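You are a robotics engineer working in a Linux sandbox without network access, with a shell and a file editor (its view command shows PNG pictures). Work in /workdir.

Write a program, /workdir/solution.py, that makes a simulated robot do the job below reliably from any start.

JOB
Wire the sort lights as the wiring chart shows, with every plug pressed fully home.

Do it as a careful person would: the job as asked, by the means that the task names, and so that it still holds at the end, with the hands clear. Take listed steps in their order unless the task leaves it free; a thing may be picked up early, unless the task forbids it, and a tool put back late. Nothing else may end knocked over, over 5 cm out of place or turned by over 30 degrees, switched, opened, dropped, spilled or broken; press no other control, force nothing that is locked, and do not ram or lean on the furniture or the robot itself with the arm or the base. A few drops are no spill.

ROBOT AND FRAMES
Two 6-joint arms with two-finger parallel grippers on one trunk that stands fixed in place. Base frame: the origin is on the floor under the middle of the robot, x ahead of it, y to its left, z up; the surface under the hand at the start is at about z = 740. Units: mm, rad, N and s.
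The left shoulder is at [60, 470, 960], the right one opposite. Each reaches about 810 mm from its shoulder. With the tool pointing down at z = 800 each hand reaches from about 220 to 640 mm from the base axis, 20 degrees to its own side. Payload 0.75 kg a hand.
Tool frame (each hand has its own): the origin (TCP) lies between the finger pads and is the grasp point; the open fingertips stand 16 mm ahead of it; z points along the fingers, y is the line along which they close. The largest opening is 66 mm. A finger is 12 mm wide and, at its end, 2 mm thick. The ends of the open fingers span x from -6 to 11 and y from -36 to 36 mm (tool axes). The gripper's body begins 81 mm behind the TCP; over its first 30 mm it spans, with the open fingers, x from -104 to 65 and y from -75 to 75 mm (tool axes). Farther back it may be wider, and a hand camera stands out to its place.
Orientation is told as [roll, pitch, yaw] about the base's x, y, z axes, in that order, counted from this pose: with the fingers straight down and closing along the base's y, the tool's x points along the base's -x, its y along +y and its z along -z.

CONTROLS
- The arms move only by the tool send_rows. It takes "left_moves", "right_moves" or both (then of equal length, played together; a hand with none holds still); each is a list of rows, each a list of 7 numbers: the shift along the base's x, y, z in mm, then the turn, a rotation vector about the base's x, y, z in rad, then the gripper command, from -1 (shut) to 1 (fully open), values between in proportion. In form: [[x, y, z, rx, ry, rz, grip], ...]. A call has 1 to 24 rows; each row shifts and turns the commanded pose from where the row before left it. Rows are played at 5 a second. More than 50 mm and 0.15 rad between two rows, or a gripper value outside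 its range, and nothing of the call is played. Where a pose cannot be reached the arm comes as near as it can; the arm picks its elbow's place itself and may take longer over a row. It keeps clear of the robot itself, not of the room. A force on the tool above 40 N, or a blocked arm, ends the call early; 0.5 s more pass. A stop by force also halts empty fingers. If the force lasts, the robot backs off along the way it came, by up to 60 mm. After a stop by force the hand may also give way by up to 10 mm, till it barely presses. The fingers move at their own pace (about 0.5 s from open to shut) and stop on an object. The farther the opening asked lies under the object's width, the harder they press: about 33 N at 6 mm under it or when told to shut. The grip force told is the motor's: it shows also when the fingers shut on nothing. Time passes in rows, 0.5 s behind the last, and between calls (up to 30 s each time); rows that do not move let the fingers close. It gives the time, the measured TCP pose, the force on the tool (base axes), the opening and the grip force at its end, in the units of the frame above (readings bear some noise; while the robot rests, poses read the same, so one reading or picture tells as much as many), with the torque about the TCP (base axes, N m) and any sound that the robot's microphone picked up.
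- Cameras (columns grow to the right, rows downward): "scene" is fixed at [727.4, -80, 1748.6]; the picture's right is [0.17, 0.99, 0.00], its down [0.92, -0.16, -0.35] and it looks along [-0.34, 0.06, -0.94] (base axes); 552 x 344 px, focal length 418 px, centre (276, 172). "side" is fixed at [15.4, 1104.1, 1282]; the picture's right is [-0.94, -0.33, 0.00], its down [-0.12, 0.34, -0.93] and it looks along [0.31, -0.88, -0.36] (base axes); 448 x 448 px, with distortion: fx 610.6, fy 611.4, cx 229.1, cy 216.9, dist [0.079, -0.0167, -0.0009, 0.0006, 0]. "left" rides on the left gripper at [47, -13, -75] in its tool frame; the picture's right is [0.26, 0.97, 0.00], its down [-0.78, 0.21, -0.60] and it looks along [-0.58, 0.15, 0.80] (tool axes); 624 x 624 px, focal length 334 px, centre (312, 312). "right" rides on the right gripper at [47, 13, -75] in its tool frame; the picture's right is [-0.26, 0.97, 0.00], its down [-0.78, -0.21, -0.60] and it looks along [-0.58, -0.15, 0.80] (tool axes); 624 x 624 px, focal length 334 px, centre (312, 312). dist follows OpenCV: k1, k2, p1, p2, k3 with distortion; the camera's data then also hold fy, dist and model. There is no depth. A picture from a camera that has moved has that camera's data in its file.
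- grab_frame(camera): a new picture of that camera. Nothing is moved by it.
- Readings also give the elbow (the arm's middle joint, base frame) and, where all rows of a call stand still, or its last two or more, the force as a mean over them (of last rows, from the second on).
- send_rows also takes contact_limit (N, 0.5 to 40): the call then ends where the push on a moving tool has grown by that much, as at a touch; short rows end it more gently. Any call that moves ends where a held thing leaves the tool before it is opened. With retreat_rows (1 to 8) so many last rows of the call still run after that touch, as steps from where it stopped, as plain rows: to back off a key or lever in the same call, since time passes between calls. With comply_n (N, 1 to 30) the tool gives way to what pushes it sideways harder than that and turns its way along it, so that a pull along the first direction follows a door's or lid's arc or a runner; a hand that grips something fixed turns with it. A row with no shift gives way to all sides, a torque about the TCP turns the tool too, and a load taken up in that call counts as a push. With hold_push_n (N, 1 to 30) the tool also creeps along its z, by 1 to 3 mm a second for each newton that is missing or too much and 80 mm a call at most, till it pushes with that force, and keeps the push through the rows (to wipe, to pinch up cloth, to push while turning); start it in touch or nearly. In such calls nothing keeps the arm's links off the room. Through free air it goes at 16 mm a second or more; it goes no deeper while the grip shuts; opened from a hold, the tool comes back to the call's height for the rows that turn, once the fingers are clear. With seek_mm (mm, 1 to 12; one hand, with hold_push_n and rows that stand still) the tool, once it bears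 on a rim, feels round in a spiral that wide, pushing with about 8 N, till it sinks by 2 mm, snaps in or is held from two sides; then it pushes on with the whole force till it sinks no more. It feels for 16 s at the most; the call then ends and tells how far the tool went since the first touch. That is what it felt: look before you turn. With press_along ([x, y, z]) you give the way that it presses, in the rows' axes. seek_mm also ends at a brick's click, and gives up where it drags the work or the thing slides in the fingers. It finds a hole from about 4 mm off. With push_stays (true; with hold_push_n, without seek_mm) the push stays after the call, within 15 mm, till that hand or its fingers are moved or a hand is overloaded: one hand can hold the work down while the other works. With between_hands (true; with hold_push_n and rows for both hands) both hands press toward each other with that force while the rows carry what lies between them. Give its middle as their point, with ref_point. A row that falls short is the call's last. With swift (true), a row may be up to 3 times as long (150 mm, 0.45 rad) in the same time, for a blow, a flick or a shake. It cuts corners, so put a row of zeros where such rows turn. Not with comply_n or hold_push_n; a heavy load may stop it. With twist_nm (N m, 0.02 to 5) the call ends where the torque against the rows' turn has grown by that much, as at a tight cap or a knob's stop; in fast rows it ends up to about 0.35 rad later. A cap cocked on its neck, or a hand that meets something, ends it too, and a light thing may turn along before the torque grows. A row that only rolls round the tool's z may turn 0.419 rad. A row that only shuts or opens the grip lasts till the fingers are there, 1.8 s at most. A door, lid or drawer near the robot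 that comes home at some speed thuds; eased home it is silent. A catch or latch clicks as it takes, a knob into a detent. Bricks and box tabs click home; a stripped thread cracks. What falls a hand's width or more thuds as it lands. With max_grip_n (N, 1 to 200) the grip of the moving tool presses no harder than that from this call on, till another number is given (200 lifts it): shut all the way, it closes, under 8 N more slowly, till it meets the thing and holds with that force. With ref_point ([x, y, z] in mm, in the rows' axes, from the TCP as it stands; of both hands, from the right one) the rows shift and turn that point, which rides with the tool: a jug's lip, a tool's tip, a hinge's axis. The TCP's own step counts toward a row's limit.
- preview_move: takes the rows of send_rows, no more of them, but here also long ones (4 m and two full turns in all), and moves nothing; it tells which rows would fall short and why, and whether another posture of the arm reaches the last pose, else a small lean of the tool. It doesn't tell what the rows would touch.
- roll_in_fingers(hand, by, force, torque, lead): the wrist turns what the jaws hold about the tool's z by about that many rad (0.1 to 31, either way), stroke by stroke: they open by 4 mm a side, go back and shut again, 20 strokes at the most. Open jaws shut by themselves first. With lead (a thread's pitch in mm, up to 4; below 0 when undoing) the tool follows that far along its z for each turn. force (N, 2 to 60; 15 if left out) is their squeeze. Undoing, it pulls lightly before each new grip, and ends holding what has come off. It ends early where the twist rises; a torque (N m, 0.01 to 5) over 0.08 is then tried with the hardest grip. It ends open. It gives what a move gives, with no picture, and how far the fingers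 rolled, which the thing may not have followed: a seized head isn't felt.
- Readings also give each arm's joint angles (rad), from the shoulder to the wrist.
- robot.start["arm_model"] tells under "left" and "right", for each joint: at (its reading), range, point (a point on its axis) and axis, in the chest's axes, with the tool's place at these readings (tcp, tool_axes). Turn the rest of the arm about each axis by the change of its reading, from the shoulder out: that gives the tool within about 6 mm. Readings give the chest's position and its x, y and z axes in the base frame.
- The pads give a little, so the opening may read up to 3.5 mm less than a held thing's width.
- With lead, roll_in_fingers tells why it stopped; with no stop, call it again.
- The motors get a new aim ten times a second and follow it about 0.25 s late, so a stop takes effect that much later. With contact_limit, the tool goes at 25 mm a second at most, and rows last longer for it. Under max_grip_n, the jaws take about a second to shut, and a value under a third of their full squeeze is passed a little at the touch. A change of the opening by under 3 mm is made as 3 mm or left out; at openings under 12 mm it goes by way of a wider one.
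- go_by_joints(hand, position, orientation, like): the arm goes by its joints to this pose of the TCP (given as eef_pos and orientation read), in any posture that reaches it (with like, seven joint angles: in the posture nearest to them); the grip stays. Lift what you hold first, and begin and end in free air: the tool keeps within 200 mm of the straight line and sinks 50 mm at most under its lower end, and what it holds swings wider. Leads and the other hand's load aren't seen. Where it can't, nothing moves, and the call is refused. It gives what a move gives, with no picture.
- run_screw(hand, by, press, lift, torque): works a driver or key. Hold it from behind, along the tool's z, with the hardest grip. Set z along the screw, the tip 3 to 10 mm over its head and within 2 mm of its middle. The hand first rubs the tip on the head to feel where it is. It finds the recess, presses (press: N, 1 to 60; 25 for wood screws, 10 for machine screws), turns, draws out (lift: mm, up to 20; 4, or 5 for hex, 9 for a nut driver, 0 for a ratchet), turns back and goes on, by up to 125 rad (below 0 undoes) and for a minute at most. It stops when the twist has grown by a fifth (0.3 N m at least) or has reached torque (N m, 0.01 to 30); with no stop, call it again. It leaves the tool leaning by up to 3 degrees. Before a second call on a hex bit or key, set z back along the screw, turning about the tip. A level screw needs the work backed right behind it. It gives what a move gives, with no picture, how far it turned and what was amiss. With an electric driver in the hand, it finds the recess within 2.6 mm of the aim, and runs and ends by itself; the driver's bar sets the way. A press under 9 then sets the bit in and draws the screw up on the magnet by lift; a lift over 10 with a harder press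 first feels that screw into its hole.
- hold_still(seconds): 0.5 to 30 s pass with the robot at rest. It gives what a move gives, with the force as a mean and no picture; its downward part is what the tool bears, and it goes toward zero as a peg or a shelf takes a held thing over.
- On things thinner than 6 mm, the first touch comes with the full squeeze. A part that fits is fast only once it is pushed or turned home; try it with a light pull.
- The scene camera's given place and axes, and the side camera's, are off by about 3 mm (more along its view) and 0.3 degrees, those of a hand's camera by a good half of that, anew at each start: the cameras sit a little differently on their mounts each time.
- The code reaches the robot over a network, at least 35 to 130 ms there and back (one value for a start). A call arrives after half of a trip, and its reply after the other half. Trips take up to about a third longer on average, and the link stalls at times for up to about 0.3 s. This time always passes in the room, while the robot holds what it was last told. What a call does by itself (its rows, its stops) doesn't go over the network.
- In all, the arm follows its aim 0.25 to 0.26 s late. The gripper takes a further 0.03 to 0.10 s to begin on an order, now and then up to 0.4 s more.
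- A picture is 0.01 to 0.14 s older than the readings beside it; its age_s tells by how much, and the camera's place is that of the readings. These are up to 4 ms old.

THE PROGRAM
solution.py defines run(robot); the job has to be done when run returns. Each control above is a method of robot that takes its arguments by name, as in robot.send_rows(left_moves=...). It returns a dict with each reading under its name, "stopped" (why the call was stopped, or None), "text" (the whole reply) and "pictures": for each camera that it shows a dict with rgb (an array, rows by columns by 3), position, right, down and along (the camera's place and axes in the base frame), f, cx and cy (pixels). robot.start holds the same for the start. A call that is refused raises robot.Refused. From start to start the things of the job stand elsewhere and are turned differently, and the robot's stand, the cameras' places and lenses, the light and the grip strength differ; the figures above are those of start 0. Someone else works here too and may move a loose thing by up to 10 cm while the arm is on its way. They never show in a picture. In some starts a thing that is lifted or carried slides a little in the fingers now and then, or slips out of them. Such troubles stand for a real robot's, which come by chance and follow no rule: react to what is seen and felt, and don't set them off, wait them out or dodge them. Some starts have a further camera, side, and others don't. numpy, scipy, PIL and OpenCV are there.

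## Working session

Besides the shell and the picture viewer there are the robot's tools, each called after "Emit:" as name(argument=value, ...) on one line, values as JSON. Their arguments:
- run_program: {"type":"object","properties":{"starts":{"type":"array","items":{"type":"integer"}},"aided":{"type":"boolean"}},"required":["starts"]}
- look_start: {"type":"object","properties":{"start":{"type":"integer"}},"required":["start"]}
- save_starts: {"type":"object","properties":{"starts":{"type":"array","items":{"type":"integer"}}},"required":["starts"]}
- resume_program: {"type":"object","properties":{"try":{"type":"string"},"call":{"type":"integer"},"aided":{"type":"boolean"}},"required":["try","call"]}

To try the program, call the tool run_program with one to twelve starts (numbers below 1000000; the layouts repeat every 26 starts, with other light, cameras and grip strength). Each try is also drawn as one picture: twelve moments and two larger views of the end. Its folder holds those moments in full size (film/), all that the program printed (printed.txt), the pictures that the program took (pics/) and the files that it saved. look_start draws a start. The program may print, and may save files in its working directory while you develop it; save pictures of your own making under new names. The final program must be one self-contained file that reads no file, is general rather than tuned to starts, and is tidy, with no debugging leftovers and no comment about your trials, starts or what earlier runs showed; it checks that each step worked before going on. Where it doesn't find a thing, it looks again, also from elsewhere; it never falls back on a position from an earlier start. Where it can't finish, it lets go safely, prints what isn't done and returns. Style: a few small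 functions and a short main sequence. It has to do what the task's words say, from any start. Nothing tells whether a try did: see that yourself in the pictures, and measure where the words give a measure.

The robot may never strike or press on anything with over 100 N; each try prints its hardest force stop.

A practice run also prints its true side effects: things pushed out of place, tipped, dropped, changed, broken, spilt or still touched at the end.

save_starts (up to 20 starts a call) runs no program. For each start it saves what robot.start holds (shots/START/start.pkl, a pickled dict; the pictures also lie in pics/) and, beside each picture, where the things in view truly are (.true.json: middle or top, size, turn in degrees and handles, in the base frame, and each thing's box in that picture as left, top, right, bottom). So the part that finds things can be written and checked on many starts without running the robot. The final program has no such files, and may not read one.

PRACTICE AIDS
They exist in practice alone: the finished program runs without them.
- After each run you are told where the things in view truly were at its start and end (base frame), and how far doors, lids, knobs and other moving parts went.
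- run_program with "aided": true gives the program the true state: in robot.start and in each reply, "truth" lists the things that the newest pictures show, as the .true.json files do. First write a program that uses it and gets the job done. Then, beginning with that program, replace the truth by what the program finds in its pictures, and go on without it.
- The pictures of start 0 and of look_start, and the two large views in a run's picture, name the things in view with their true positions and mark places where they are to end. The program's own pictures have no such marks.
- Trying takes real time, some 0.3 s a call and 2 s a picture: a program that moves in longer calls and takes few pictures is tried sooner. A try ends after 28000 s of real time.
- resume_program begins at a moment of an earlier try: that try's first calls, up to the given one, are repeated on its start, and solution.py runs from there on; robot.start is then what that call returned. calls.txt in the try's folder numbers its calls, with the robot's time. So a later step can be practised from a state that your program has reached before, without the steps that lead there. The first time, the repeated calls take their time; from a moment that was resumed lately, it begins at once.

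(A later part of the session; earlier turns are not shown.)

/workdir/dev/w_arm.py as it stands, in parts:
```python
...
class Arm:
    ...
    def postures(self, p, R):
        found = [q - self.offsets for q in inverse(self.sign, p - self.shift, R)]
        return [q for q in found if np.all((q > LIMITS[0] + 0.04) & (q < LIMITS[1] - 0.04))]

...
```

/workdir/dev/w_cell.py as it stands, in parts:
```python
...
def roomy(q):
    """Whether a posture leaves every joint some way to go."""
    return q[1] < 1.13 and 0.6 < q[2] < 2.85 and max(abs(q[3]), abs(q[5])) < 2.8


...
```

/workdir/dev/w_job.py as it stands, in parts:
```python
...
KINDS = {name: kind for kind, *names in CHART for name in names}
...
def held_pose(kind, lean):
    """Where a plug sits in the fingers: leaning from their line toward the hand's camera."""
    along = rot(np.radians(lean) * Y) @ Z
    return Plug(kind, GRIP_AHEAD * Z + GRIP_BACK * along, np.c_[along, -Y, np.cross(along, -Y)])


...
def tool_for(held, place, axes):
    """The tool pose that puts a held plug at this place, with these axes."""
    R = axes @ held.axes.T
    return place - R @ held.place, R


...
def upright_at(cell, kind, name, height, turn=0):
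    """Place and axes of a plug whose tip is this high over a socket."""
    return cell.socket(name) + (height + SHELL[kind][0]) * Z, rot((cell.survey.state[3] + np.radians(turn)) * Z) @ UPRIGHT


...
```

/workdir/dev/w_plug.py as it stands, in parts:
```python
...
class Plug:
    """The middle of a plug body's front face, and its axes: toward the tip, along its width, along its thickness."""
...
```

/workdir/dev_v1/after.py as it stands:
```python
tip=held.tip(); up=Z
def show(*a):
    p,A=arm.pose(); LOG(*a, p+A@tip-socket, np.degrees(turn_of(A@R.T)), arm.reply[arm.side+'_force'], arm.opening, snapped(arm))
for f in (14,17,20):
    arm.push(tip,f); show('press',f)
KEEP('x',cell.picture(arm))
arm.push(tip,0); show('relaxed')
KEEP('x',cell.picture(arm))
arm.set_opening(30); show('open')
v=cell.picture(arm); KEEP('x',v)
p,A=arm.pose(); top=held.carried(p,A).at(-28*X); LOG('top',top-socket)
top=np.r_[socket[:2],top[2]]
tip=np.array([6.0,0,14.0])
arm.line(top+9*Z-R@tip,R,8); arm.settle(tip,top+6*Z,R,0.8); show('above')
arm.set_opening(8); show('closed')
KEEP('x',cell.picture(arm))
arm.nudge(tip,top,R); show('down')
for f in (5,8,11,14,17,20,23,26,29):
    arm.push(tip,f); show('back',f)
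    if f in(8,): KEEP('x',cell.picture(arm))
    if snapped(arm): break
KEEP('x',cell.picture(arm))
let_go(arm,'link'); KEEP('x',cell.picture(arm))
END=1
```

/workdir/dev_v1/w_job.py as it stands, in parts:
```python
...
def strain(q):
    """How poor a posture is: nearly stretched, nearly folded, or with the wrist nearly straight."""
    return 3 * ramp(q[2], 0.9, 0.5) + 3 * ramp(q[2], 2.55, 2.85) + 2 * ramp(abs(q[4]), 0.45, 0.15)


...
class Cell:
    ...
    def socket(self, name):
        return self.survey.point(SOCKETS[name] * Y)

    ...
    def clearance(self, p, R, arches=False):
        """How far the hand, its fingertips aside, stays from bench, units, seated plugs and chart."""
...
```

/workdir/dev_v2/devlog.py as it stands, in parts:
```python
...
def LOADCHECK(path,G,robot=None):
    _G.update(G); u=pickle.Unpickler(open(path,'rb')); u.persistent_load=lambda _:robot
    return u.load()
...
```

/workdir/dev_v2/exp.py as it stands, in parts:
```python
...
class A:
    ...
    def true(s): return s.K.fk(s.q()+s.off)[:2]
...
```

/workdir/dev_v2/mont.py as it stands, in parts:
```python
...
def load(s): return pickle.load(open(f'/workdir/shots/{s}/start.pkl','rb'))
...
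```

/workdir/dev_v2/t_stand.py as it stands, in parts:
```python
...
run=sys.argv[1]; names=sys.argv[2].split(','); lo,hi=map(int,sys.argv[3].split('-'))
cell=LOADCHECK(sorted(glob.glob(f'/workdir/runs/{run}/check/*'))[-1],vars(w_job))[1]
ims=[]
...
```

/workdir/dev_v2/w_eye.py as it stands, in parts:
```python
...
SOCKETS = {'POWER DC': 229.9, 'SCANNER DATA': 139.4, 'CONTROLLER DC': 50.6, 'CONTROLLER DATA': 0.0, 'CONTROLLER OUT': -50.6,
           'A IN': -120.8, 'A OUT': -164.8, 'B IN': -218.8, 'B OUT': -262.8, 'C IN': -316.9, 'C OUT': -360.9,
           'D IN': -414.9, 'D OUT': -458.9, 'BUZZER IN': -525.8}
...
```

```bash
cd /workdir; cat dev/build.py dev/ed.py dev/p.py dev/k.py dev/s.sh; ls dev; ls runs | tail -12; python3 dev/p.py 024
```

```text
import sys,re
dev='final' not in sys.argv
out=[]
for f in ('w_arm','w_eye','w_plug','w_cell','w_job'):
    for l in open(f'/workdir/dev/{f}.py').read().split('\n'):
        if l.startswith('from w_'): continue
        if l.endswith('# DEV') and not dev: continue
        out.append(l)
s='\n'.join(out)
if dev: s=s.replace("    cell = Cell(robot)\n    cell.calibrate()\n    cell.sweep()\n","    robot = Counted(robot)\n    cell = RESUME(robot, globals())\n    if cell is None:\n        cell = Cell(robot)\n        cell.calibrate()\n        cell.sweep()\n")
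if dev: s="import sys; sys.path.insert(0,'/workdir/dev')\n"+s
s=re.sub(r'\n{4,}','\n\n\n',s).rstrip()+'\n'
open('/workdir/solution.py','w').write(s); print(len(s.split('\n')),'lines')
import re
def sub(f,a,b,n=1):
    s=open(f).read(); assert s.count(a)>=1,(f,a); s=s.replace(a,b) if n==0 else s.replace(a,b,n); open(f,'w').write(s)
def func(f,name,new,indent=''):
    s=open(f).read()
    m=re.search(r'^'+indent+r'def '+name+r'\(.*?(?=^'+(indent+r'def |^class |^def ' if indent else r'def |^class |^[A-Z_]+ = ')+r'|\Z)',s,re.S|re.M); assert m,name
    tail=re.search(r'\n*\Z',m.group(0)).group(0)
    open(f,'w').write(s[:m.start()]+new.strip('\n')+tail+s[m.end():])
import sys,glob,re
# one line per pick attempt
for r in sorted(glob.glob(f'/workdir/runs/{sys.argv[1]}*')):
    if len(sys.argv)>2 and r.split('start')[1] not in sys.argv[2].split(','): continue
    print('==',r[-11:]); cur=''; out=[]; near=''; chk=''
    for l in open(r+'/log.txt',errors='ignore'):
        l=l.strip(); B=re.findall(r'\[([^\]]*)\]',l); I=lambda s:','.join('%.0f'%float(x) for x in s.split())
        if l.startswith('CHECK') and 'step' in l: chk=l.split()[1]
        if l.startswith('PLAN'):
            if cur: out.append(cur)
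            m=re.search(r'\] (left|right) (\d+)',l); cur='c%s %s %s%s'%(chk,B[0].replace("'",'').replace('CONTROLLER','CT').replace(', ','/'),m[1][0],m[2])
        elif l.startswith('KEEP') and 'near' in l: cur+=' k'+l.split()[1]
        elif l.startswith('near'): cur+=' %s (%s) (%s)'%(l.split()[1],I(B[0]),I(B[1]))
        elif l.startswith('picked'): cur+=' op'+l.split()[1][:-1]
        elif l.startswith('LAY'): cur+=' LAY(%s)(%s)'%(I(B[0])[:-4],I(B[2]))
        elif l.startswith('SEATED'): cur+=' OK'
        elif l.startswith('REFUSED'): cur+=' ref'
        elif l.startswith('TROUBLE') and not l.startswith('TROUBLE holding'): cur+=' !'+l[8:34]
    out.append(cur)
    for o in out:
        if len(sys.argv)>3 or not(o.endswith('OK') and '!' not in o): print(o)
import os; os.environ.setdefault('OFFLINE','1')
from w_job import *; import glob,sys,pickle
from plot import sheet
def mk(d): p=Plug(d['kind'],d['place'],d['axes'],d['score']); p.ground=d.get('ground',740.); return p
def ld(f):
    tag,d,kw=pickle.load(open(f,'rb')); v=View.__new__(View); v.__dict__.update(d); v.rgb=cv2.imdecode(d['png'],1).astype(np.float32); v.free=cv2.imdecode(d['freepng'],0); v.masks={}
    return tag,v,{k:(mk(x) if isinstance(x,dict) else [mk(y) for y in x] if isinstance(x,list) else x) for k,x in kw.items()}
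def draw(v,kw,size=450,crop=None,label=''):
    im=(255*(v.rgb[:,:,::-1]/255)**.7).astype(np.uint8); x0,y0,w=crop or (0,0,624); k=size/w
    im=cv2.warpAffine(im,np.array([[k,0,-x0*k],[0,k,-y0*k]]),(size,size),flags=cv2.INTER_CUBIC) if k>1 else cv2.resize(im[y0:y0+w,x0:x0+w],(size,size),interpolation=cv2.INTER_AREA)
    T=lambda u:tuple(int(round(a)) for a in (u-[x0,y0])*k)
    for p in kw.get('plugs',[]):
        a,b=v.project(np.array([p.middle(),p.tip()])); cv2.arrowedLine(im,T(a),T(b),(255,255,0),1,tipLength=.3); cv2.putText(im,'%s%.0f'%(p.kind[0],p.score*100),T(b+[3,12]),0,.45,(0,255,255),1)
    for p in kw.get('plugs',[]):
        for u in trace_cord(v,p): cv2.circle(im,T(u),1,(255,0,0),-1)
    for key,c in (('before',(255,0,255)),('plug',(0,255,0))):
        if key in kw:
            p=kw[key]; P,n,r,m=outline(v,p); P=p.at(P)
            for u in v.project(P)+n*(r*v.f/np.linalg.norm(P-v.place,axis=1))[:,None]: cv2.circle(im,T(u),1,c,-1)
    cv2.putText(im,label,(3,15),0,.5,(0,255,255),1); return im
def files(run,sel):
    fs=sorted(glob.glob(f'/workdir/runs/{run}*/keep/*.pkl')); out=[]
    for a in sel:
        num=lambda f:int(os.path.basename(f)[:3])
        if a[0].isalpha(): out+=[f for f in fs if a in os.path.basename(f)]
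        else: lo,hi=map(int,(a.split('-')*2)[:2]); out+=[f for f in fs if lo<=num(f)<=hi]
    return out
if __name__=='__main__':
    a=sys.argv[1:]; cols,size,crop=4,450,None
    while a[0].startswith('-'):
        k=a.pop(0); v=a.pop(0)
        if k=='-c': cols=int(v)
        if k=='-s': size=int(v)
        if k=='-r': crop=list(map(int,v.split(',')))
    ims=[]
    for f in files(a[0],a[1:]):
        tag,v,kw=ld(f); ims.append(draw(v,kw,size,crop,f.split('/')[-3][:3]+'/'+os.path.basename(f)[:-4]))
    sheet(ims,cols)
#!/bin/bash
# summary of a run
for r in /workdir/runs/$1*; do echo "== $r"; grep -a "${2:-PLAN\|SEATED\|TROUBLE\|LAY\|standing}" $r/log.txt | cut -c1-${3:-170}; grep -a -A20 Traceback $r/printed.txt | tail -n 4;  grep -a "Not done\|All leads" $r/printed.txt; done
__pycache__
a.png
ba.pkl
base.py
build.py
c0.py
cal.pkl
cal0.py
cal1.py
dev_err.py
devlog.py
ed.py
exp.py
k.py
kin.py
m0.png
m1.png
m2.png
mont.py
ortho.py
p.py
plot.py
resume.txt
rowfit0.py
s.sh
t_c.py
t_cal.py
t_col.py
t_near.py
t_row.py
t_spot.py
t_spot2.py
t_stand.py
v.py
w_arm.py
w_cell.py
w_eye.py
w_job.py
w_plug.py
022_start1
022_start2
022_start5
023_start0
024_start13
024_start25
024_start3
024_start4
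024_start6
024_start7
024_start8
024_start9
== 024_start13
c98 D OUT r60 k22 0.85 (422,-408,752) (164,3,94) op12.8 LAY(417,-343)(180,25,147) !this hand cannot bring the
c120 D OUT r64 k27 0.88 (467,-380,750) (146,2,91) op12.9 LAY(417,-343)(180,25,147) !this hand cannot bring the
c144 D OUT r68 k30 0.85 (454,-374,749) (146,0,90) op12.8 LAY(458,-343)(180,25,33) !this hand cannot bring the
c164 D OUT r60 k32 0.78 (462,-337,757) (143,25,99) op13.0 LAY(458,-343)(180,35,25) !this hand cannot bring the
c184 D OUT r68 k35 0.66 (471,-330,753) (134,6,69) op12.8 LAY(418,-342)(180,25,33) !this hand cannot bring the
c205 D OUT r84 k39 0.81 (418,-336,749) (151,1,91) op12.8 LAY(458,-342)(180,25,33) !this hand cannot bring the
c228 D OUT r92 k43 0.65 (451,-333,750) (152,-1,89) op12.8 LAY(450,-334)(152,-1,90) !this hand cannot bring the
c253 D OUT r72 k48 0.70 (452,-340,749) (153,3,91) op12.8 LAY(418,-342)(180,35,25) !this hand cannot bring the
c277 D OUT r72 k52 0.63 (413,-322,752) (170,11,87) op12.8 LAY(458,-342)(180,25,33) !this hand cannot bring the
c300 D OUT r92 k56 0.71 (446,-327,750) (150,0,91) op12.9 LAY(446,-328)(151,-0,90) !this hand cannot bring the
c323 D OUT r64 k61 0.80 (446,-328,751) (152,-2,92) op12.8 LAY(458,-342)(180,25,33) !this hand cannot bring the
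c443 B OUT/C IN r64 k73 0.76 (455,-301,751) (120,-10,-20) op15.9 OK !the other end of the lead 
c647 A OUT r84 k102 0.82 (470,-71,757) (-162,29,1) op15.8 LAY(415,-57)(140,0,0) !this hand cannot bring the
c767 SCANNER DATA l56 k120 0.74 (322,67,750) (-155,-11,1) op16.9 !in press stopped in row 2  !the plug has not stayed in
c850 SCANNER DATA l60 k131 0.57 (474,279,754) (-38,17,110) !no straight way
c864 SCANNER DATA l68 k134 0.41 (477,274,746) (-37,1,8) !the plug is not where it w
c875 SCANNER DATA l52 k137 0.59 (471,279,748) (-37,4,-2) op17.0 ref ref !in press stopped in row 2  OK
c1039 CT OUT l76 k154 0.67 (482,101,758) (149,31,147) op20.1 !the fingers do not hold th
c1052 CT OUT l68 k156 0.51 (482,100,761) (150,32,117) op19.5 !the fingers do not hold th
== 024_start25
c83 D OUT r72 k20 0.86 (428,-449,749) (163,-3,91) op12.8 LAY(415,-394)(180,25,147) !this hand cannot bring the
c101 D OUT r84 k24 0.83 (474,-444,748) (153,2,91) op12.8 LAY(455,-394)(180,25,33) !this hand cannot bring the
c123 D OUT r60 k26 0.59 (464,-382,756) (142,22,64) op19.8 !the fingers do not hold th
c137 D OUT r68 k28 0.70 (464,-382,756) (141,23,-51) op20.0 !the fingers do not hold th
c151 D OUT r60 k30 0.72 (465,-382,757) (141,24,-49) op20.5 !the fingers do not hold th
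c164 D OUT r68 k32 0.79 (467,-381,757) (140,23,-37) op20.5 !the fingers do not hold th
c304 D IN r56 k47 0.83 (397,-260,753) (-161,16,79) op13.0 LAY(452,-310)(-140,35,155) !this hand cannot bring the
c539 A OUT/B IN l60 k72 0.78 (464,45,748) (-12,-2,3) op15.8 LAY(428,24)(0,15,0) !this hand cannot bring the
c566 A OUT/B IN l60 k74 0.78 (420,26,749) (-13,-2,91) op12.8 LAY(428,24)(0,25,33) !this hand cannot bring the
c590 A OUT/B IN r56 k76 0.71 (388,6,752) (12,13,93) op13.0 LAY(428,-186)(0,35,155) ref !this hand cannot bring the
c617 A OUT/B IN l60 k79 0.77 (421,299,749) (-19,1,3) op15.8 LAY(428,24)(0,0,0) !this hand cannot bring the
c694 B IN r68 k91 0.67 (359,-40,750) (-174,0,93) op13.0 LAY(415,-183)(180,35,25) !this hand cannot bring the
c722 B IN r56 k96 0.66 (344,-146,755) (-130,16,91) op13.0 LAY(415,-183)(180,35,25) !this hand cannot bring the
c748 B IN r48 k101 0.61 (341,-143,748) (-131,9,16) op12.8 LAY(415,-184)(180,35,25) !this hand cannot bring the
c818 SCANNER DATA/CT DATA r60 k119 0.73 (446,-57,746) (13,-3,6) op16.7 LAY(430,65)(40,-0,0) !this hand cannot bring the
c912 SCANNER DATA l68 k127 0.74 (416,132,746) (170,-1,6) op0.0 !the fingers do not hold th
c927 SCANNER DATA l68 k129 0.67 (407,122,749) (142,-5,-1) !no straight way
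c935 SCANNER DATA l76 k131 0.69 (407,122,748) (142,-6,0) op16.7 OK !no link lead is found
== /024_start3
c132 C OUT/D IN r56 !the arm has not arrived
c186 D IN r64 k33 0.80 (357,-170,754) (-157,16,80) op13.0 LAY(368,-220)(180,25,33) !this hand cannot bring the
c293 C IN r64 k45 0.77 (357,-77,754) (-156,16,71) op13.0 LAY(368,-122)(180,35,25) !this hand cannot bring the
c595 CT OUT l60 k78 0.78 (317,54,751) (165,9,91) op13.0 LAY(367,145)(180,25,147) !this hand cannot bring the
== /024_start4
c161 C OUT/D IN r56 k29 0.77 (369,-91,747) (7,-1,-1) op0.0 !the fingers do not hold th
c176 C OUT/D IN r60 k31 0.81 (363,-40,747) (8,-1,-1) op0.0 !the fingers do not hold th
c241 D IN r56 k42 0.72 (341,-124,755) (139,19,92) op13.0 LAY(421,-173)(180,25,33) !this hand cannot bring the
c269 D IN r72 k47 0.86 (411,-137,749) (169,-2,91) op13.0 LAY(418,-212)(140,35,25) !this hand cannot bring the
c297 D IN r56 k49 0.78 (397,-206,754) (-150,14,-48) op20.2 !the fingers do not hold th
c310 D IN r64 k51 0.77 (397,-206,755) (-150,15,-49) op20.2 !the fingers do not hold th
c323 D IN r56 k53 0.72 (397,-206,752) (-151,13,-48) op20.0 !the fingers do not hold th
c336 D IN r48 k55 0.57 (395,-205,752) (-153,2,59) !stopped in row 3 (right ha
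c438 B OUT r84 k69 0.65 (502,-217,761) (180,45,-3) op16.0 LAY(418,-60)(140,15,0) !this hand cannot bring the
c560 B IN l64 k83 0.73 (468,135,752) (115,5,110) !no straight way
c568 B IN l76 k87 0.75 (468,134,751) (115,2,110) op16.2 LAY(421,203)(180,-0,0) !this hand cannot bring the
c590 B IN l84 k91 0.72 (479,117,750) (108,0,103) op12.8 LAY(461,203)(180,25,147) !this hand cannot bring the
c759 CT OUT/A IN l68 k110 0.88 (434,449,750) (-8,-0,1) op15.8 !this hand cannot bring the !no hand can take the plug
c794 CT OUT/A IN l76 k118 0.84 (434,448,749) (-8,-2,2) op15.8 !this hand cannot bring the
c806 CT OUT/A IN l76 k125 0.84 (434,449,749) (-8,-3,2) op15.8 !this hand cannot bring the
== /024_start6
c337 A OUT/B IN l56 k50 0.84 (366,203,747) (7,0,1) op0.0 !the fingers do not hold th
c399 B IN l56 k58 0.73 (376,146,755) (169,21,88) op12.8 LAY(403,32)(-140,35,155) ref !this hand cannot bring the
c423 B IN r100 k63 0.67 (443,27,749) (-116,6,1) op15.8 LAY(363,32)(-140,-0,0) !this hand cannot bring the
c641 CT OUT l56 k85 0.79 (288,144,749) (159,-0,88) op12.8 LAY(367,191)(180,25,147) !this hand cannot bring the
c780 POWER DC l84 k101 0.78 (382,281,752) (167,22,1) op11.7 OK !in press stopped in row 1 
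== /024_start7
c330 A OUT/B IN l60 k46 0.81 (430,33,747) (-14,-1,0) op15.7 LAY(428,-94)(-40,0,0) !this hand cannot bring the
c499 SCANNER DATA l72 k65 0.75 (387,81,751) (170,-6,82) op11.9 LAY(415,228)(180,25,147) !this hand cannot bring the
c516 SCANNER DATA l64 k69 0.75 (412,226,750) (156,0,136) op20.3 !the fingers do not hold th
c533 SCANNER DATA l72 k71 0.70 (412,226,750) (155,-0,133) op20.6 !the fingers do not hold th
c546 SCANNER DATA l64 k73 0.71 (411,227,751) (155,-1,132) op20.6 !the fingers do not hold th
c559 SCANNER DATA l56 k75 0.72 (411,226,751) (155,0,131) op20.6 !the fingers do not hold th
c571 SCANNER DATA l72 k77 0.67 (411,227,750) (154,4,17) op20.6 !the fingers do not hold th
c584 SCANNER DATA l56 k80 0.74 (411,226,751) (154,-1,133) op20.6 !the fingers do not hold th
c598 SCANNER DATA l48 k83 0.72 (410,226,751) (154,-1,130) !no straight way
c608 SCANNER DATA l56 k86 0.72 (410,226,752) (154,-2,130) op20.6 !the fingers do not hold th
c623 SCANNER DATA l64 k89 0.38 (402,229,751) (152,9,16) !the plug is not where it w
c633 SCANNER DATA l56 k92 0.73 (409,226,751) (153,-2,133) op20.6 !the fingers do not hold th
== /024_start8
 !no hand can take the plug !no hand can take the plug !no hand can take the plug
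c94 D OUT r72 k25 0.87 (426,-302,748) (164,0,92) op12.9 LAY(457,-244)(180,25,33) !this hand cannot bring the
c308 B OUT r84 k49 0.82 (446,-14,752) (176,24,-1) op15.9 LAY(414,-58)(140,15,0) !this hand cannot bring the
c423 B IN l60 k63 0.74 (405,139,755) (124,8,130) op13.1 LAY(416,206)(180,35,155) !this hand cannot bring the
c651 CT OUT l56 k90 0.77 (341,184,752) (149,9,92) op13.1 LAY(453,173)(-140,25,147) !this hand cannot bring the
c673 CT OUT l76 k95 0.79 (442,214,751) (149,10,3) op16.1 LAY(413,53)(-140,-0,0) ref !the plug does not find the
c821 CT OUT l60 k118 0.70 (427,110,753) (-138,-1,147) op20.5 !the fingers do not hold th
c847 CT OUT l52 k126 0.75 (425,115,753) (-143,0,39) op0.0 !the fingers do not hold th
c874 CT OUT l68 k133 0.73 (427,109,753) (-137,1,147) op20.2 !the fingers do not hold th
c898 CT OUT l60 k141 0.75 (424,115,754) (-143,-4,150) op20.5 !the fingers do not hold th
c924 CT OUT l76 k148 0.71 (422,118,754) (-147,4,146) op20.2 !the fingers do not hold th
c948 CT OUT l72 k156 0.73 (420,123,754) (-150,-4,150) op20.2 !the fingers do not hold th
c974 CT OUT l64 k163 0.72 (419,127,753) (-154,1,26) op20.0 !the fingers do not hold th
c998 CT OUT l72 k171 0.75 (419,131,752) (-156,1,25) op20.0 !the fingers do not hold th
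c1024 CT OUT l72 k179 0.75 (418,135,752) (-159,1,24) op20.0 !the fingers do not hold th
== /024_start9
c281 B OUT r76 k43 0.84 (448,-16,754) (177,23,-0) op16.0 LAY(416,-60)(140,15,0) !this hand cannot bring the
c385 B IN l56 k55 0.74 (387,186,753) (139,4,108) op18.9 !the fingers do not hold th
c397 B IN l64 k60 0.67 (389,185,751) (140,-2,113) op18.9 !the fingers do not hold th
c418 B IN l56 k65 0.63 (388,183,752) (142,-7,110) !no straight way
c548 SCANNER DATA l56 k83 0.69 (434,240,752) (-176,10,87) op0.0 !the fingers do not hold th
c563 SCANNER DATA l60 k86 0.73 (466,244,757) (-169,24,25) op20.6 !the fingers do not hold th
c579 SCANNER DATA l68 k88 0.72 (466,245,755) (-170,25,30) op20.4 !the fingers do not hold th
c593 SCANNER DATA l76 k90 0.74 (467,244,757) (-169,25,23) op20.4 !the fingers do not hold th
c606 SCANNER DATA l68 k92 0.77 (468,244,756) (-169,28,25) op20.4 !the fingers do not hold th
c619 SCANNER DATA l76 k94 0.79 (469,242,755) (-168,27,26) op20.0 !the fingers do not hold th
c633 SCANNER DATA l76 k96 0.73 (469,242,755) (-168,27,28) op20.2 !the fingers do not hold th
c647 SCANNER DATA l68 k98 0.69 (470,242,755) (-167,26,25) op19.6 !the fingers do not hold th
c661 SCANNER DATA l84 k100 0.47 (471,242,754) (-167,28,19) op17.1 ref ref LAY(419,232)(180,15,0) !the plug sits badly in the
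c732 SCANNER DATA l76 k108 0.80 (483,266,753) (-122,14,87) op11.8 LAY(459,411)(180,25,147) !this hand cannot bring the
c754 SCANNER DATA l56 k111 0.74 (468,378,758) (-177,21,83) op12.0 LAY(420,261)(180,25,147) !this hand cannot bring the
```

```bash
cd /workdir; ls runs/024_start25 runs/024_start25/film | head -50; cat dev/devlog.py; ls start0/pics
```

```text
runs/024_start25:
calls.txt
check
film
film.png
keep
log.txt
pics
printed.txt
solution.py

runs/024_start25/film:
00_0s.png
01_55s.png
02_90s.png
03_142s.png
04_222s.png
05_342s.png
06_472s.png
07_644s.png
08_794s.png
09_981s.png
10_1146s.png
11_1386s.png
import numpy as np, pickle, copy, os
_f=[None]; _n=[0]
def fmt(a):
    if isinstance(a,np.ndarray): return '['+' '.join(('%.3f' if np.abs(a).max()<.3 else '%.2f' if np.abs(a).max()<5 else '%.1f')%v for v in a.ravel())+']'
    if isinstance(a,(float,np.floating)): return '%.2f'%a
    return str(a)
def LOG(*a):
    if os.environ.get('OFFLINE'):
        if os.environ['OFFLINE']=='v': print(*map(fmt,a))
        return
    if _f[0] is None: _f[0]=open('log.txt','w')
    print(*map(fmt,a),file=_f[0],flush=True)
def KEEP(tag,view,**kw):
    if os.environ.get('OFFLINE'): return
    import cv2
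    _n[0]+=1; os.makedirs('keep',exist_ok=True); d={k:v for k,v in view.__dict__.items() if k not in('rgb','free','masks','log')}
    d['png']=cv2.imencode('.png',view.rgb.astype(np.uint8))[1]; d['freepng']=cv2.imencode('.png',view.free)[1]
    D=lambda u:{a:b for a,b in u.__dict__.items() if a in('kind','place','axes','score','crowding','ground')}
    kw={k:(D(v) if hasattr(v,'kind') else [D(u) for u in v] if isinstance(v,list) else v) for k,v in kw.items()}
    pickle.dump((tag,d,kw),open('keep/%03d_%s.pkl'%(_n[0],tag),'wb')); LOG('KEEP',_n[0],tag)

# ---- checkpoints: CHECK(cell,tag,**locals) ; resume with dev/resume.txt = run folder name
_G={}; _calls=[0]
class Counted:
    def __init__(s,r): s.__dict__['r']=r
    def __getattr__(s,k):
        v=getattr(s.r,k)
        if k in('send_rows','go_by_joints','grab_frame','hold_still','preview_move'):
            def f(**kw):
                _calls[0]+=1
                return v(**kw)
            return f
        return v
def _rebuild(name): c=_G[name]; return c.__new__(c)
def _unpng(b):
    import cv2; return cv2.imdecode(b,-1)
def _unpngf(b): return _unpng(b).astype(np.float32)
class _P(pickle.Pickler):
    def persistent_id(s,o): return 'robot' if isinstance(o,Counted) else None
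    def reducer_override(s,o):
        import cv2
        if type(o).__name__ in('Cell','Arm','Survey','Plug','View') and not isinstance(o,type):
            d=dict(o.__dict__)
            if 'masks' in d: d['masks']={}
            if 'reply' in d: d['reply']={k:v for k,v in d['reply'].items() if k!='pictures'}
            return _rebuild,(type(o).__name__,),d
        if isinstance(o,np.ndarray) and o.shape[:2]==(624,624): return (_unpngf if o.dtype==np.float32 else _unpng),(cv2.imencode('.png',o.astype(np.uint8))[1],)
        return NotImplemented
def CHECK(cell,tag,**kw):
    if os.environ.get('OFFLINE'): return
    os.makedirs('check',exist_ok=True)
    _P(open('check/%04d_%s.pkl'%(_calls[0],tag),'wb')).dump((tag,cell,kw)); LOG('CHECK',_calls[0],tag,max(a.reply['time_s'] for a in cell.arms))
def LOADCHECK(path,G,robot=None):
    _G.update(G); u=pickle.Unpickler(open(path,'rb')); u.persistent_load=lambda _:robot
    return u.load()
def RESUME(robot,G):
    import glob
    if robot.start.get('time_s',1)==0: return None
    run,call=open('/workdir/dev/resume.txt').read().split()[:2]
    tag,cell,kw=LOADCHECK(glob.glob(f'/workdir/runs/{run}*/check/{int(call):04d}_*')[-1],G,robot); _calls[0]=int(call); LOG('RESUMED',run,call,tag)
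    if os.path.exists('/workdir/dev/after.py'):
        H=dict(G); H.update(kw); H['cell']=cell; exec(open('/workdir/dev/after.py').read(),H)
        if H.get('END'): raise SystemExit
    return cell
000_left.json
000_left.png
000_right.json
000_right.png
000_scene.json
000_scene.png
000_side.json
000_side.png
```

View /workdir/start0/pics/000_scene.png

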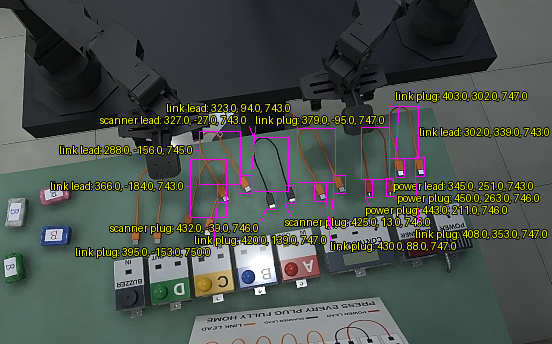

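```bash
cd /workdir; ls runs/024_start13/keep | sed -n 14,40p | tr '\n' ' '; python3 dev/k.py -c 4 -s 400 024_start3 look | tail -1; ls runs/024_start3/keep | tr '\n' ' ' | sed 's/.pkl//g'; ls shots | head -30 | tr '\n' ' '; ls shots/0 shots/0/pics
```

```text
014_look.pkl 015_near.pkl 016_held.pkl 017_stand.pkl 018_stand.pkl 019_look.pkl 020_look.pkl 021_look.pkl 022_near.pkl 023_look.pkl 024_look.pkl 025_look.pkl 026_look.pkl 027_near.pkl 028_look.pkl 029_look.pkl 030_near.pkl 031_look.pkl 032_near.pkl 033_look.pkl 034_look.pkl 035_near.pkl 036_look.pkl 037_look.pkl 038_look.pkl 039_near.pkl 040_look.pkl 001_cal 002_cal 003_cal 004_cal 005_cal 006_cal 007_cal 008_cal 009_look 010_look 011_look 012_look 013_look 014_look 015_near 016_held 017_stand 018_stand 019_look 020_look 021_look 022_near 023_held 024_stand 025_stand 026_look 027_look 028_near 029_held 030_stand 031_stand 032_look 033_near 034_look 035_near 036_held 037_stand 038_stand 039_look 040_near 041_held 042_stand 043_stand 044_look 045_near 046_look 047_near 048_held 049_stand 050_stand 051_look 052_near 053_held 054_stand 055_stand 056_look 057_look 058_near 059_held 060_stand 061_stand 062_look 063_near 064_held 065_stand 066_stand 067_look 068_near 069_held 070_stand 071_stand 072_look 073_near 074_held 075_stand 076_stand 077_look 078_near 079_look 080_near 081_held 082_stand 083_stand 084_look 085_near 086_held 087_stand 088_stand 089_look 090_near 091_held 092_stand 093_stand 094_stand 095_stand 096_stand 097_stand 098_stand 099_stand 100_stand 101_stand 102_stand 103_stand 104_stand 105_stand 106_stand 107_stand 108_stand 109_stand 110_stand 111_stand 112_stand 113_stand 114_stand 115_stand 0 1 10 11 12 13 14 15 16 17 18 19 2 20 21 22 23 24 25 3 4 5 6 7 8 9 shots/0:
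pics
start.pkl

shots/0/pics:
000_left.json
000_left.png
000_left.true.json
000_right.json
000_right.png
000_right.true.json
000_scene.json
000_scene.png
000_scene.true.json
000_side.json
000_side.png
000_side.true.json
```

```bash
cd /workdir; python3 dev/k.py -c 4 -s 400 024_start3 21 27 32 34 39 44 46 51 57 62 67 77; cat shots/0/pics/000_scene.true.json | python3 -c "
import json,sys
for t in json.load(sys.stdin)[:8] if True else []: print(t)" 2>&1 | cut -c1-300
```

```text
Traceback (most recent call last):
  File "<string>", line 3, in <module>
    for t in json.load(sys.stdin)[:8] if True else []: print(t)
             ~~~~~~~~~~~~~~~~~~~~^^^^
KeyError: slice(None, 8, None)
```

View /workdir/dev/a.png

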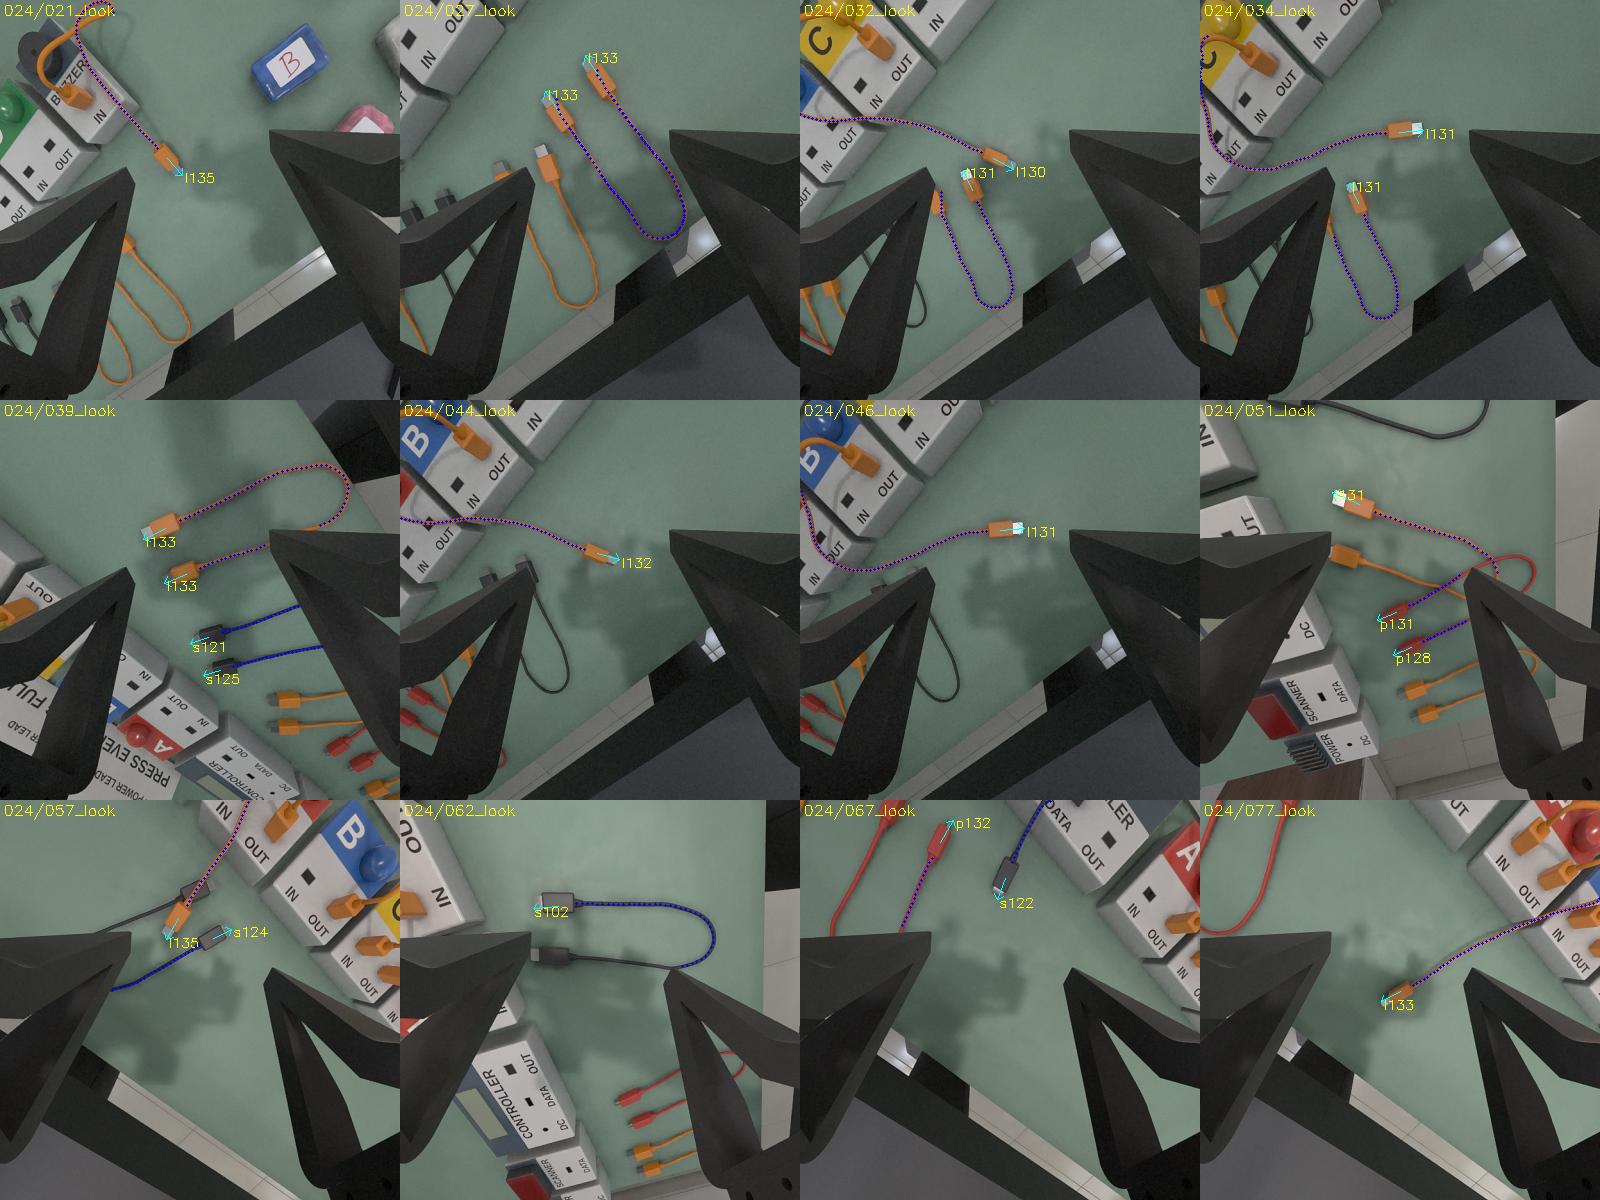

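```bash
cd /workdir; cat > dev/st2.py <<'E'
import os; os.environ['OFFLINE']='1'
import sys,glob,re,numpy as np
from w_job import *; from devlog import LOADCHECK
# first sight of the free plug after each anchor: relative to anchor
rows=[]
for r in sorted(sum((glob.glob(f'/workdir/runs/{a}*') for a in sys.argv[1:]),[])):
    cs=sorted(glob.glob(r+'/check/*'))
    if not cs: continue
    cell=LOADCHECK(cs[-1],globals())[1]
    look=[];state=None
    for l in open(r+'/log.txt',errors='ignore'):
        B=re.findall(r'\[([^\]]*)\]',l); V=lambda s:np.array(s.split(),float)
        if l.startswith('look'): look=re.findall(r"\('(\w)', (-?\d+), (-?\d+), (-?\d+)",l)
        if l.startswith('PLAN'):
            names=eval('['+B[0]+']'); side=l.split('] ')[1].split()[0]
            if len(names)==2:
                p=V(B[1]); k=KINDS[names[0]][0]; o=[(np.hypot(int(x)-p[0],int(y)-p[1]),int(y)-p[1]) for kk,x,y,h in look if kk==k]; o=sorted(a for a in o if a[0]>20)
                first=dict(names=names,uside=np.sign(o[0][1]) if o else 0,arm=side[0],head=V(B[2])[0]); state='first'
            elif state=='anchored': state='second'
        if l.startswith('CARRY') and state=='first': first['turn']=int(re.search(r' (-?\d+) \[',l)[1]); first['land']=V(B[0])
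        if l.startswith('SEATED') and state=='first': first['anchor']=' '.join(l.split()[1:-1]); state='anchored'
        if l.startswith('near') and state=='second':
            a=cell.socket(first['anchor']); p=V(B[0]); d=V(B[1]); state=None
            if KINDS[first['anchor']]=='power': continue
            u=first['uside']*(1 if first['turn']==0 else -1)
            rows.append((u,p[1]-a[1],r[-7:].replace('start','').strip('_t'),first['anchor'][:9].replace(' ',''),first['arm'],first['turn'],first['land'][1]-a[1],a[0]-p[0],d))
for u,dy,r,an,arm,t,ly,bx,d in sorted(rows,key=lambda r:(r[0],r[4],r[1])):
    roll=abs((d[2]+90)%180-90)
    print('%+d %s t%-3d %3s %-9s land%4.0f  before%4.0f dy%5.0f head%4.0f pitch%3.0f roll%3.0f %s'%(u,arm,t,r,an,ly,bx,dy,d[0]%360,d[1],roll,'SIDE' if roll>60 else 'diag' if roll>15 else ''))
E
cd dev; python3 st2.py 022 023 024
```

```text
-1 l t0     0 CONTROLLE land -10  before 145 dy  -95 head 180 pitch  1 roll  2 
-1 l t0     8 CONTROLLE land -50  before 144 dy  -11 head 213 pitch  7 roll  1 
-1 l t0     7 CONTROLLE land 111  before 163 dy   -7 head 170 pitch -6 roll 82 SIDE
-1 l t0     5 AIN       land  40  before 141 dy   27 head 199 pitch 14 roll  0 
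-1 l t0     4 AIN       land  40  before 154 dy   34 head 196 pitch  9 roll  1 
-1 l t0     6 AOUT      land -70  before 127 dy   70 head 169 pitch 21 roll 88 SIDE
-1 l t0     9 AIN       land  40  before 156 dy  108 head 163 pitch 15 roll  1 
-1 l t0     1 AIN       land  41  before 132 dy  110 head 171 pitch 26 roll  0 
-1 r t0     5 COUT      land -31  before 111 dy  -86 head 186 pitch 19 roll  3 
-1 r t0    25 BOUT      land -39  before  87 dy  -77 head 194 pitch 26 roll  1 
-1 r t0     6 COUT      land -30  before  86 dy  -70 head 194 pitch 30 roll  0 
-1 r t0     0 BOUT      land -30  before  97 dy  -51 head 180 pitch 23 roll  0 
-1 r t0     1 BUZZERIN  land -49  before 110 dy  -43 head 221 pitch -8 roll 20 diag
-1 r t0     9 BUZZERIN  land  30  before  77 dy  -32 head 176 pitch  3 roll  0 
-1 r t0     4 BUZZERIN  land  30  before 100 dy  -30 head 178 pitch 26 roll  0 
-1 r t0     0 BUZZERIN  land  29  before  97 dy  -25 head 179 pitch 23 roll  2 
-1 r t0     6 BOUT      land -90  before 124 dy  -17 head 213 pitch 14 roll  1 
-1 r t0     3 BOUT      land -40  before 147 dy   -8 head 204 pitch 16 roll 71 SIDE
-1 r t0     2 COUT      land -63  before 145 dy   -7 head 219 pitch  4 roll  1 
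-1 r t0     1 COUT      land -49  before 129 dy   -4 head 207 pitch 14 roll  1 
-1 r t0     3 COUT      land -40  before 147 dy   -3 head 203 pitch 16 roll 80 SIDE
-1 r t0    25 COUT      land -19  before 155 dy    6 head 199 pitch 16 roll 79 SIDE
-1 r t0    13 COUT      land -40  before  87 dy   13 head 189 pitch 29 roll  0 
-1 r t0     6 BUZZERIN  land -10  before 129 dy   19 head 208 pitch 13 roll  1 
-1 r t0     5 BUZZERIN  land  18  before 127 dy   26 head 202 pitch 15 roll  1 
-1 r t0     7 BUZZERIN  land  29  before 160 dy   61 head 195 pitch  3 roll  1 
+0 l t0     2 CONTROLLE land -81  before 160 dy -109 head 186 pitch  7 roll  0 
+0 l t0    13 CONTROLLE land  50  before 233 dy  -79 head 205 pitch-11 roll  1 
+0 l t0     6 CONTROLLE land -10  before 166 dy  -62 head 169 pitch  4 roll  0 
+0 l t0     9 CONTROLLE land  10  before 121 dy   -1 head 184 pitch 10 roll 87 SIDE
+0 l t0     3 CONTROLLE land -19  before  86 dy    5 head 196 pitch 29 roll  5 
+0 l t0     3 AOUT      land-110  before 114 dy   18 head 186 pitch 23 roll  1 
+0 r t0    25 AOUT      land-109  before 193 dy   31 head 186 pitch  0 roll 87 SIDE
+0 r t0     9 CIN       land -30  before 107 dy   59 head 177 pitch 23 roll  0 
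+1 l t0     7 CONTROLLE land-110  before 162 dy -193 head 211 pitch  6 roll  0 
+1 l t0     2 AOUT      land -92  before 179 dy -134 head 193 pitch  1 roll  1 
+1 l t0     1 AOUT      land-109  before 202 dy  -78 head 179 pitch -1 roll 12 
+1 l t0     4 CONTROLLE land -30  before 165 dy  -73 head 173 pitch  6 roll  3 
+1 l t0     5 BOUT      land -71  before 144 dy  -67 head 162 pitch  8 roll  2 
+1 l t0     2 AIN       land  39  before 186 dy  -27 head 168 pitch 16 roll  1 
+1 l t0     3 AIN       land  41  before 187 dy  -19 head 165 pitch  9 roll 89 SIDE
+1 l t0     0 AIN       land  40  before 192 dy  -12 head 165 pitch  6 roll  7 
+1 l t0     5 CONTROLLE land -51  before  77 dy   -0 head 191 pitch 30 roll  4 
+1 l t0     6 AIN       land  40  before 215 dy   24 head 159 pitch -0 roll 88 SIDE
+1 l t0     5 AOUT      land-111  before 131 dy   24 head 186 pitch 23 roll  8 
+1 l t0    25 CONTROLLE land  51  before 135 dy   37 head 170 pitch -1 roll  6 
+1 l t0     4 AOUT      land 110  before  89 dy   58 head 115 pitch  5 roll 70 SIDE
+1 l t0     8 AOUT      land 110  before 146 dy   59 head 124 pitch  8 roll 50 diag
+1 l t0     8 AIN       land  39  before 211 dy   60 head 149 pitch  9 roll 88 SIDE
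+1 l t0    13 AIN       land  40  before  73 dy   76 head 149 pitch 31 roll 33 diag
+1 l t0     9 AOUT      land  61  before 168 dy  110 head 139 pitch  4 roll 72 SIDE
+1 r t0     0 AOUT      land-100  before 179 dy -146 head 195 pitch  6 roll  0 
+1 r t0     4 CIN       land -40  before  55 dy -142 head 180 pitch 45 roll  3 
+1 r t0     7 AOUT      land -60  before 166 dy -101 head 207 pitch 10 roll  1 
+1 r t0     2 DOUT      land-114  before 136 dy  -83 head 183 pitch 14 roll  0 
+1 r t0     7 BOUT      land -30  before 146 dy  -32 head 176 pitch 14 roll  1 
+1 r t0    13 BUZZERIN  land  30  before 133 dy  -29 head 164 pitch  3 roll 86 SIDE
+1 r t0     8 BUZZERIN  land  31  before 126 dy  -21 head 164 pitch  0 roll 88 SIDE
+1 r t0    25 BUZZERIN  land  11  before 125 dy  -17 head 163 pitch -3 roll 89 SIDE
+1 r t0     3 BUZZERIN  land  30  before  98 dy  -17 head 173 pitch 27 roll  0 
+1 r t0     4 COUT      land -30  before 216 dy   -5 head 139 pitch 19 roll 88 SIDE
+1 r t0    13 BIN       land -39  before  84 dy    1 head 198 pitch 29 roll  1 
+1 r t0     8 COUT      land -30  before  94 dy   11 head 194 pitch 26 roll  0 
+1 r t0     9 COUT      land -30  before  88 dy   19 head 186 pitch 30 roll  0 
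+1 r t0     0 COUT      land -30  before  93 dy   32 head 181 pitch 28 roll  1 
+1 r t0     7 COUT      land -30  before 104 dy   34 head 183 pitch 23 roll  0 
+1 r t0     2 BOUT      land -32  before  93 dy   34 head 177 pitch 27 roll 20 diag
+1 r t0     1 BOUT      land -29  before 105 dy   46 head 188 pitch 24 roll  0 
+1 r t0     8 CIN       land -40  before 106 dy   58 head 176 pitch 24 roll  1 
```

```bash
cd /workdir/dev; cat > t_reach.py <<'E'
import os; os.environ['OFFLINE']='1'
from w_job import *; from devlog import LOADCHECK; import glob
cell=LOADCHECK(sorted(glob.glob('/workdir/runs/024_start3/check/*'))[0],globals())[1]
arm=cell.arms[1]; arm.offsets=np.zeros(6); arm.shift=np.zeros(3)
def edge(h): a=h.axes[:,0]; w=np.cross(a,-Y); return Plug(h.kind,h.place,np.c_[a,w,np.cross(a,w)])
for x in (505,555):
  print('x',x)
  for y in list(range(-450,-100,100))+list(range(-100,220,30)):
    cell.survey.state[:4]=[x,y-SOCKETS['B IN'],782,0]; s='%5d'%y
    for lab,f,turn in (('std',lambda h:h,0),('q0',edge,0),('q180',edge,180)):
        s+='  '+lab+' '
        for lean in range(40,80,4):
            held=f(held_pose('link',lean)); c='.'
            home=tool_for(held,*upright_at(cell,'link','B IN',-13,turn)); hov=tool_for(held,*upright_at(cell,'link','B IN',24,turn))
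            st=[strain(q) for q in arm.postures(*home) if roomy(q)]
            if st and any(roomy(q) for q in arm.postures(*hov)): c=str(int(min(st)*2)) if cell.clearance(*home)>2 else 'c'
            s+=c[0]
        s+='%+d'%home[1][1,2].round()
    print(s)
E
python3 t_reach.py; python3 - <<'E'
import json
for s in range(26):
    d=json.load(open(f'/workdir/shots/{s}/pics/000_scene.true.json'))
    if s==0: print(type(d), list(d)[:5]); 
    T=d['things'] if 'things' in d else d
    if s==0: print(str(T)[:600])
    break
E
```

```text
x 505
 -450  std 5300000000+0  q0 000000cccc+1  q180 000000cccc-1
 -350  std 3200000000+0  q0 000000cccc+1  q180 000000cc..-1
 -250  std 1000000000+0  q0 000000cccc+1  q180 135.......-1
 -150  std 0000000000+0  q0 000000cccc+1  q180 ..........-1
 -100  std 0000000000+0  q0 000000cccc+1  q180 ..........-1
  -70  std 0000000000+0  q0 000000cccc+1  q180 ..........-1
  -40  std 0000000000+0  q0 000000cccc+1  q180 ..........-1
  -10  std 0000000123+0  q0 000000cccc+1  q180 ..........-1
   20  std 33223345..+0  q0 100001cccc+1  q180 ..........-1
   50  std ..........+0  q0 .54444cc..+1  q180 ..........-1
   80  std ..........+0  q0 ..........+1  q180 ..........-1
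  110  std ..........+0  q0 ..........+1  q180 ..........-1
  140  std ..........+0  q0 ..........+1  q180 ..........-1
  170  std ..........+0  q0 ..........+1  q180 ..........-1
  200  std ..........+0  q0 ..........+1  q180 ..........-1
x 555
 -450  std 6520000000+0  q0 000000cccc+1  q180 000000ccc.-1
 -350  std 4320000000+0  q0 000000cccc+1  q180 0024......-1
 -250  std 1100000000+0  q0 000000cccc+1  q180 ..........-1
 -150  std 0000000000+0  q0 000000cccc+1  q180 ..........-1
 -100  std 0000000000+0  q0 000000cccc+1  q180 ..........-1
  -70  std 0000000000+0  q0 000001cccc+1  q180 ..........-1
  -40  std 0000000123+0  q0 222223cc..+1  q180 ..........-1
  -10  std 54333345..+0  q0 ..555.....+1  q180 ..........-1
   20  std ..........+0  q0 ..........+1  q180 ..........-1
   50  std ..........+0  q0 ..........+1  q180 ..........-1
   80  std ..........+0  q0 ..........+1  q180 ..........-1
  110  std ..........+0  q0 ..........+1  q180 ..........-1
  140  std ..........+0  q0 ..........+1  q180 ..........-1
  170  std ..........+0  q0 ..........+1  q180 ..........-1
  200  std ..........+0  q0 ..........+1  q180 ..........-1
<class 'dict'> ['time_s', 'things']
[{'name': 'power lead', 'centre': [345.0, 251.0, 743.0], 'corners': [[284.0, 242.0, 742.0], [421.0, 214.0, 746.0], [428.0, 266.0, 746.0], [288.0, 278.0, 742.0]], 'top_z': 747.0, 'box': [361, 127, 389, 179]}, {'name': 'power plug', 'centre': [450.0, 263.0, 746.0], 'size': [13.0, 13.0, 48.0], 'yaw': -98.0, 'tilt': 90, 'foot_top_z': [740.0, 753.0], 'box': [386, 178, 393, 196]}, {'name': 'power plug', 'centre': [443.0, 211.0, 746.0], 'size': [13.0, 13.0, 48.0], 'yaw': -98.0, 'tilt': 90, 'foot_top_z': [740.0, 753.0], 'box': [365, 179, 372, 197]}, {'name': 'scanner lead', 'centre': [327.0, -27.0, 74
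```

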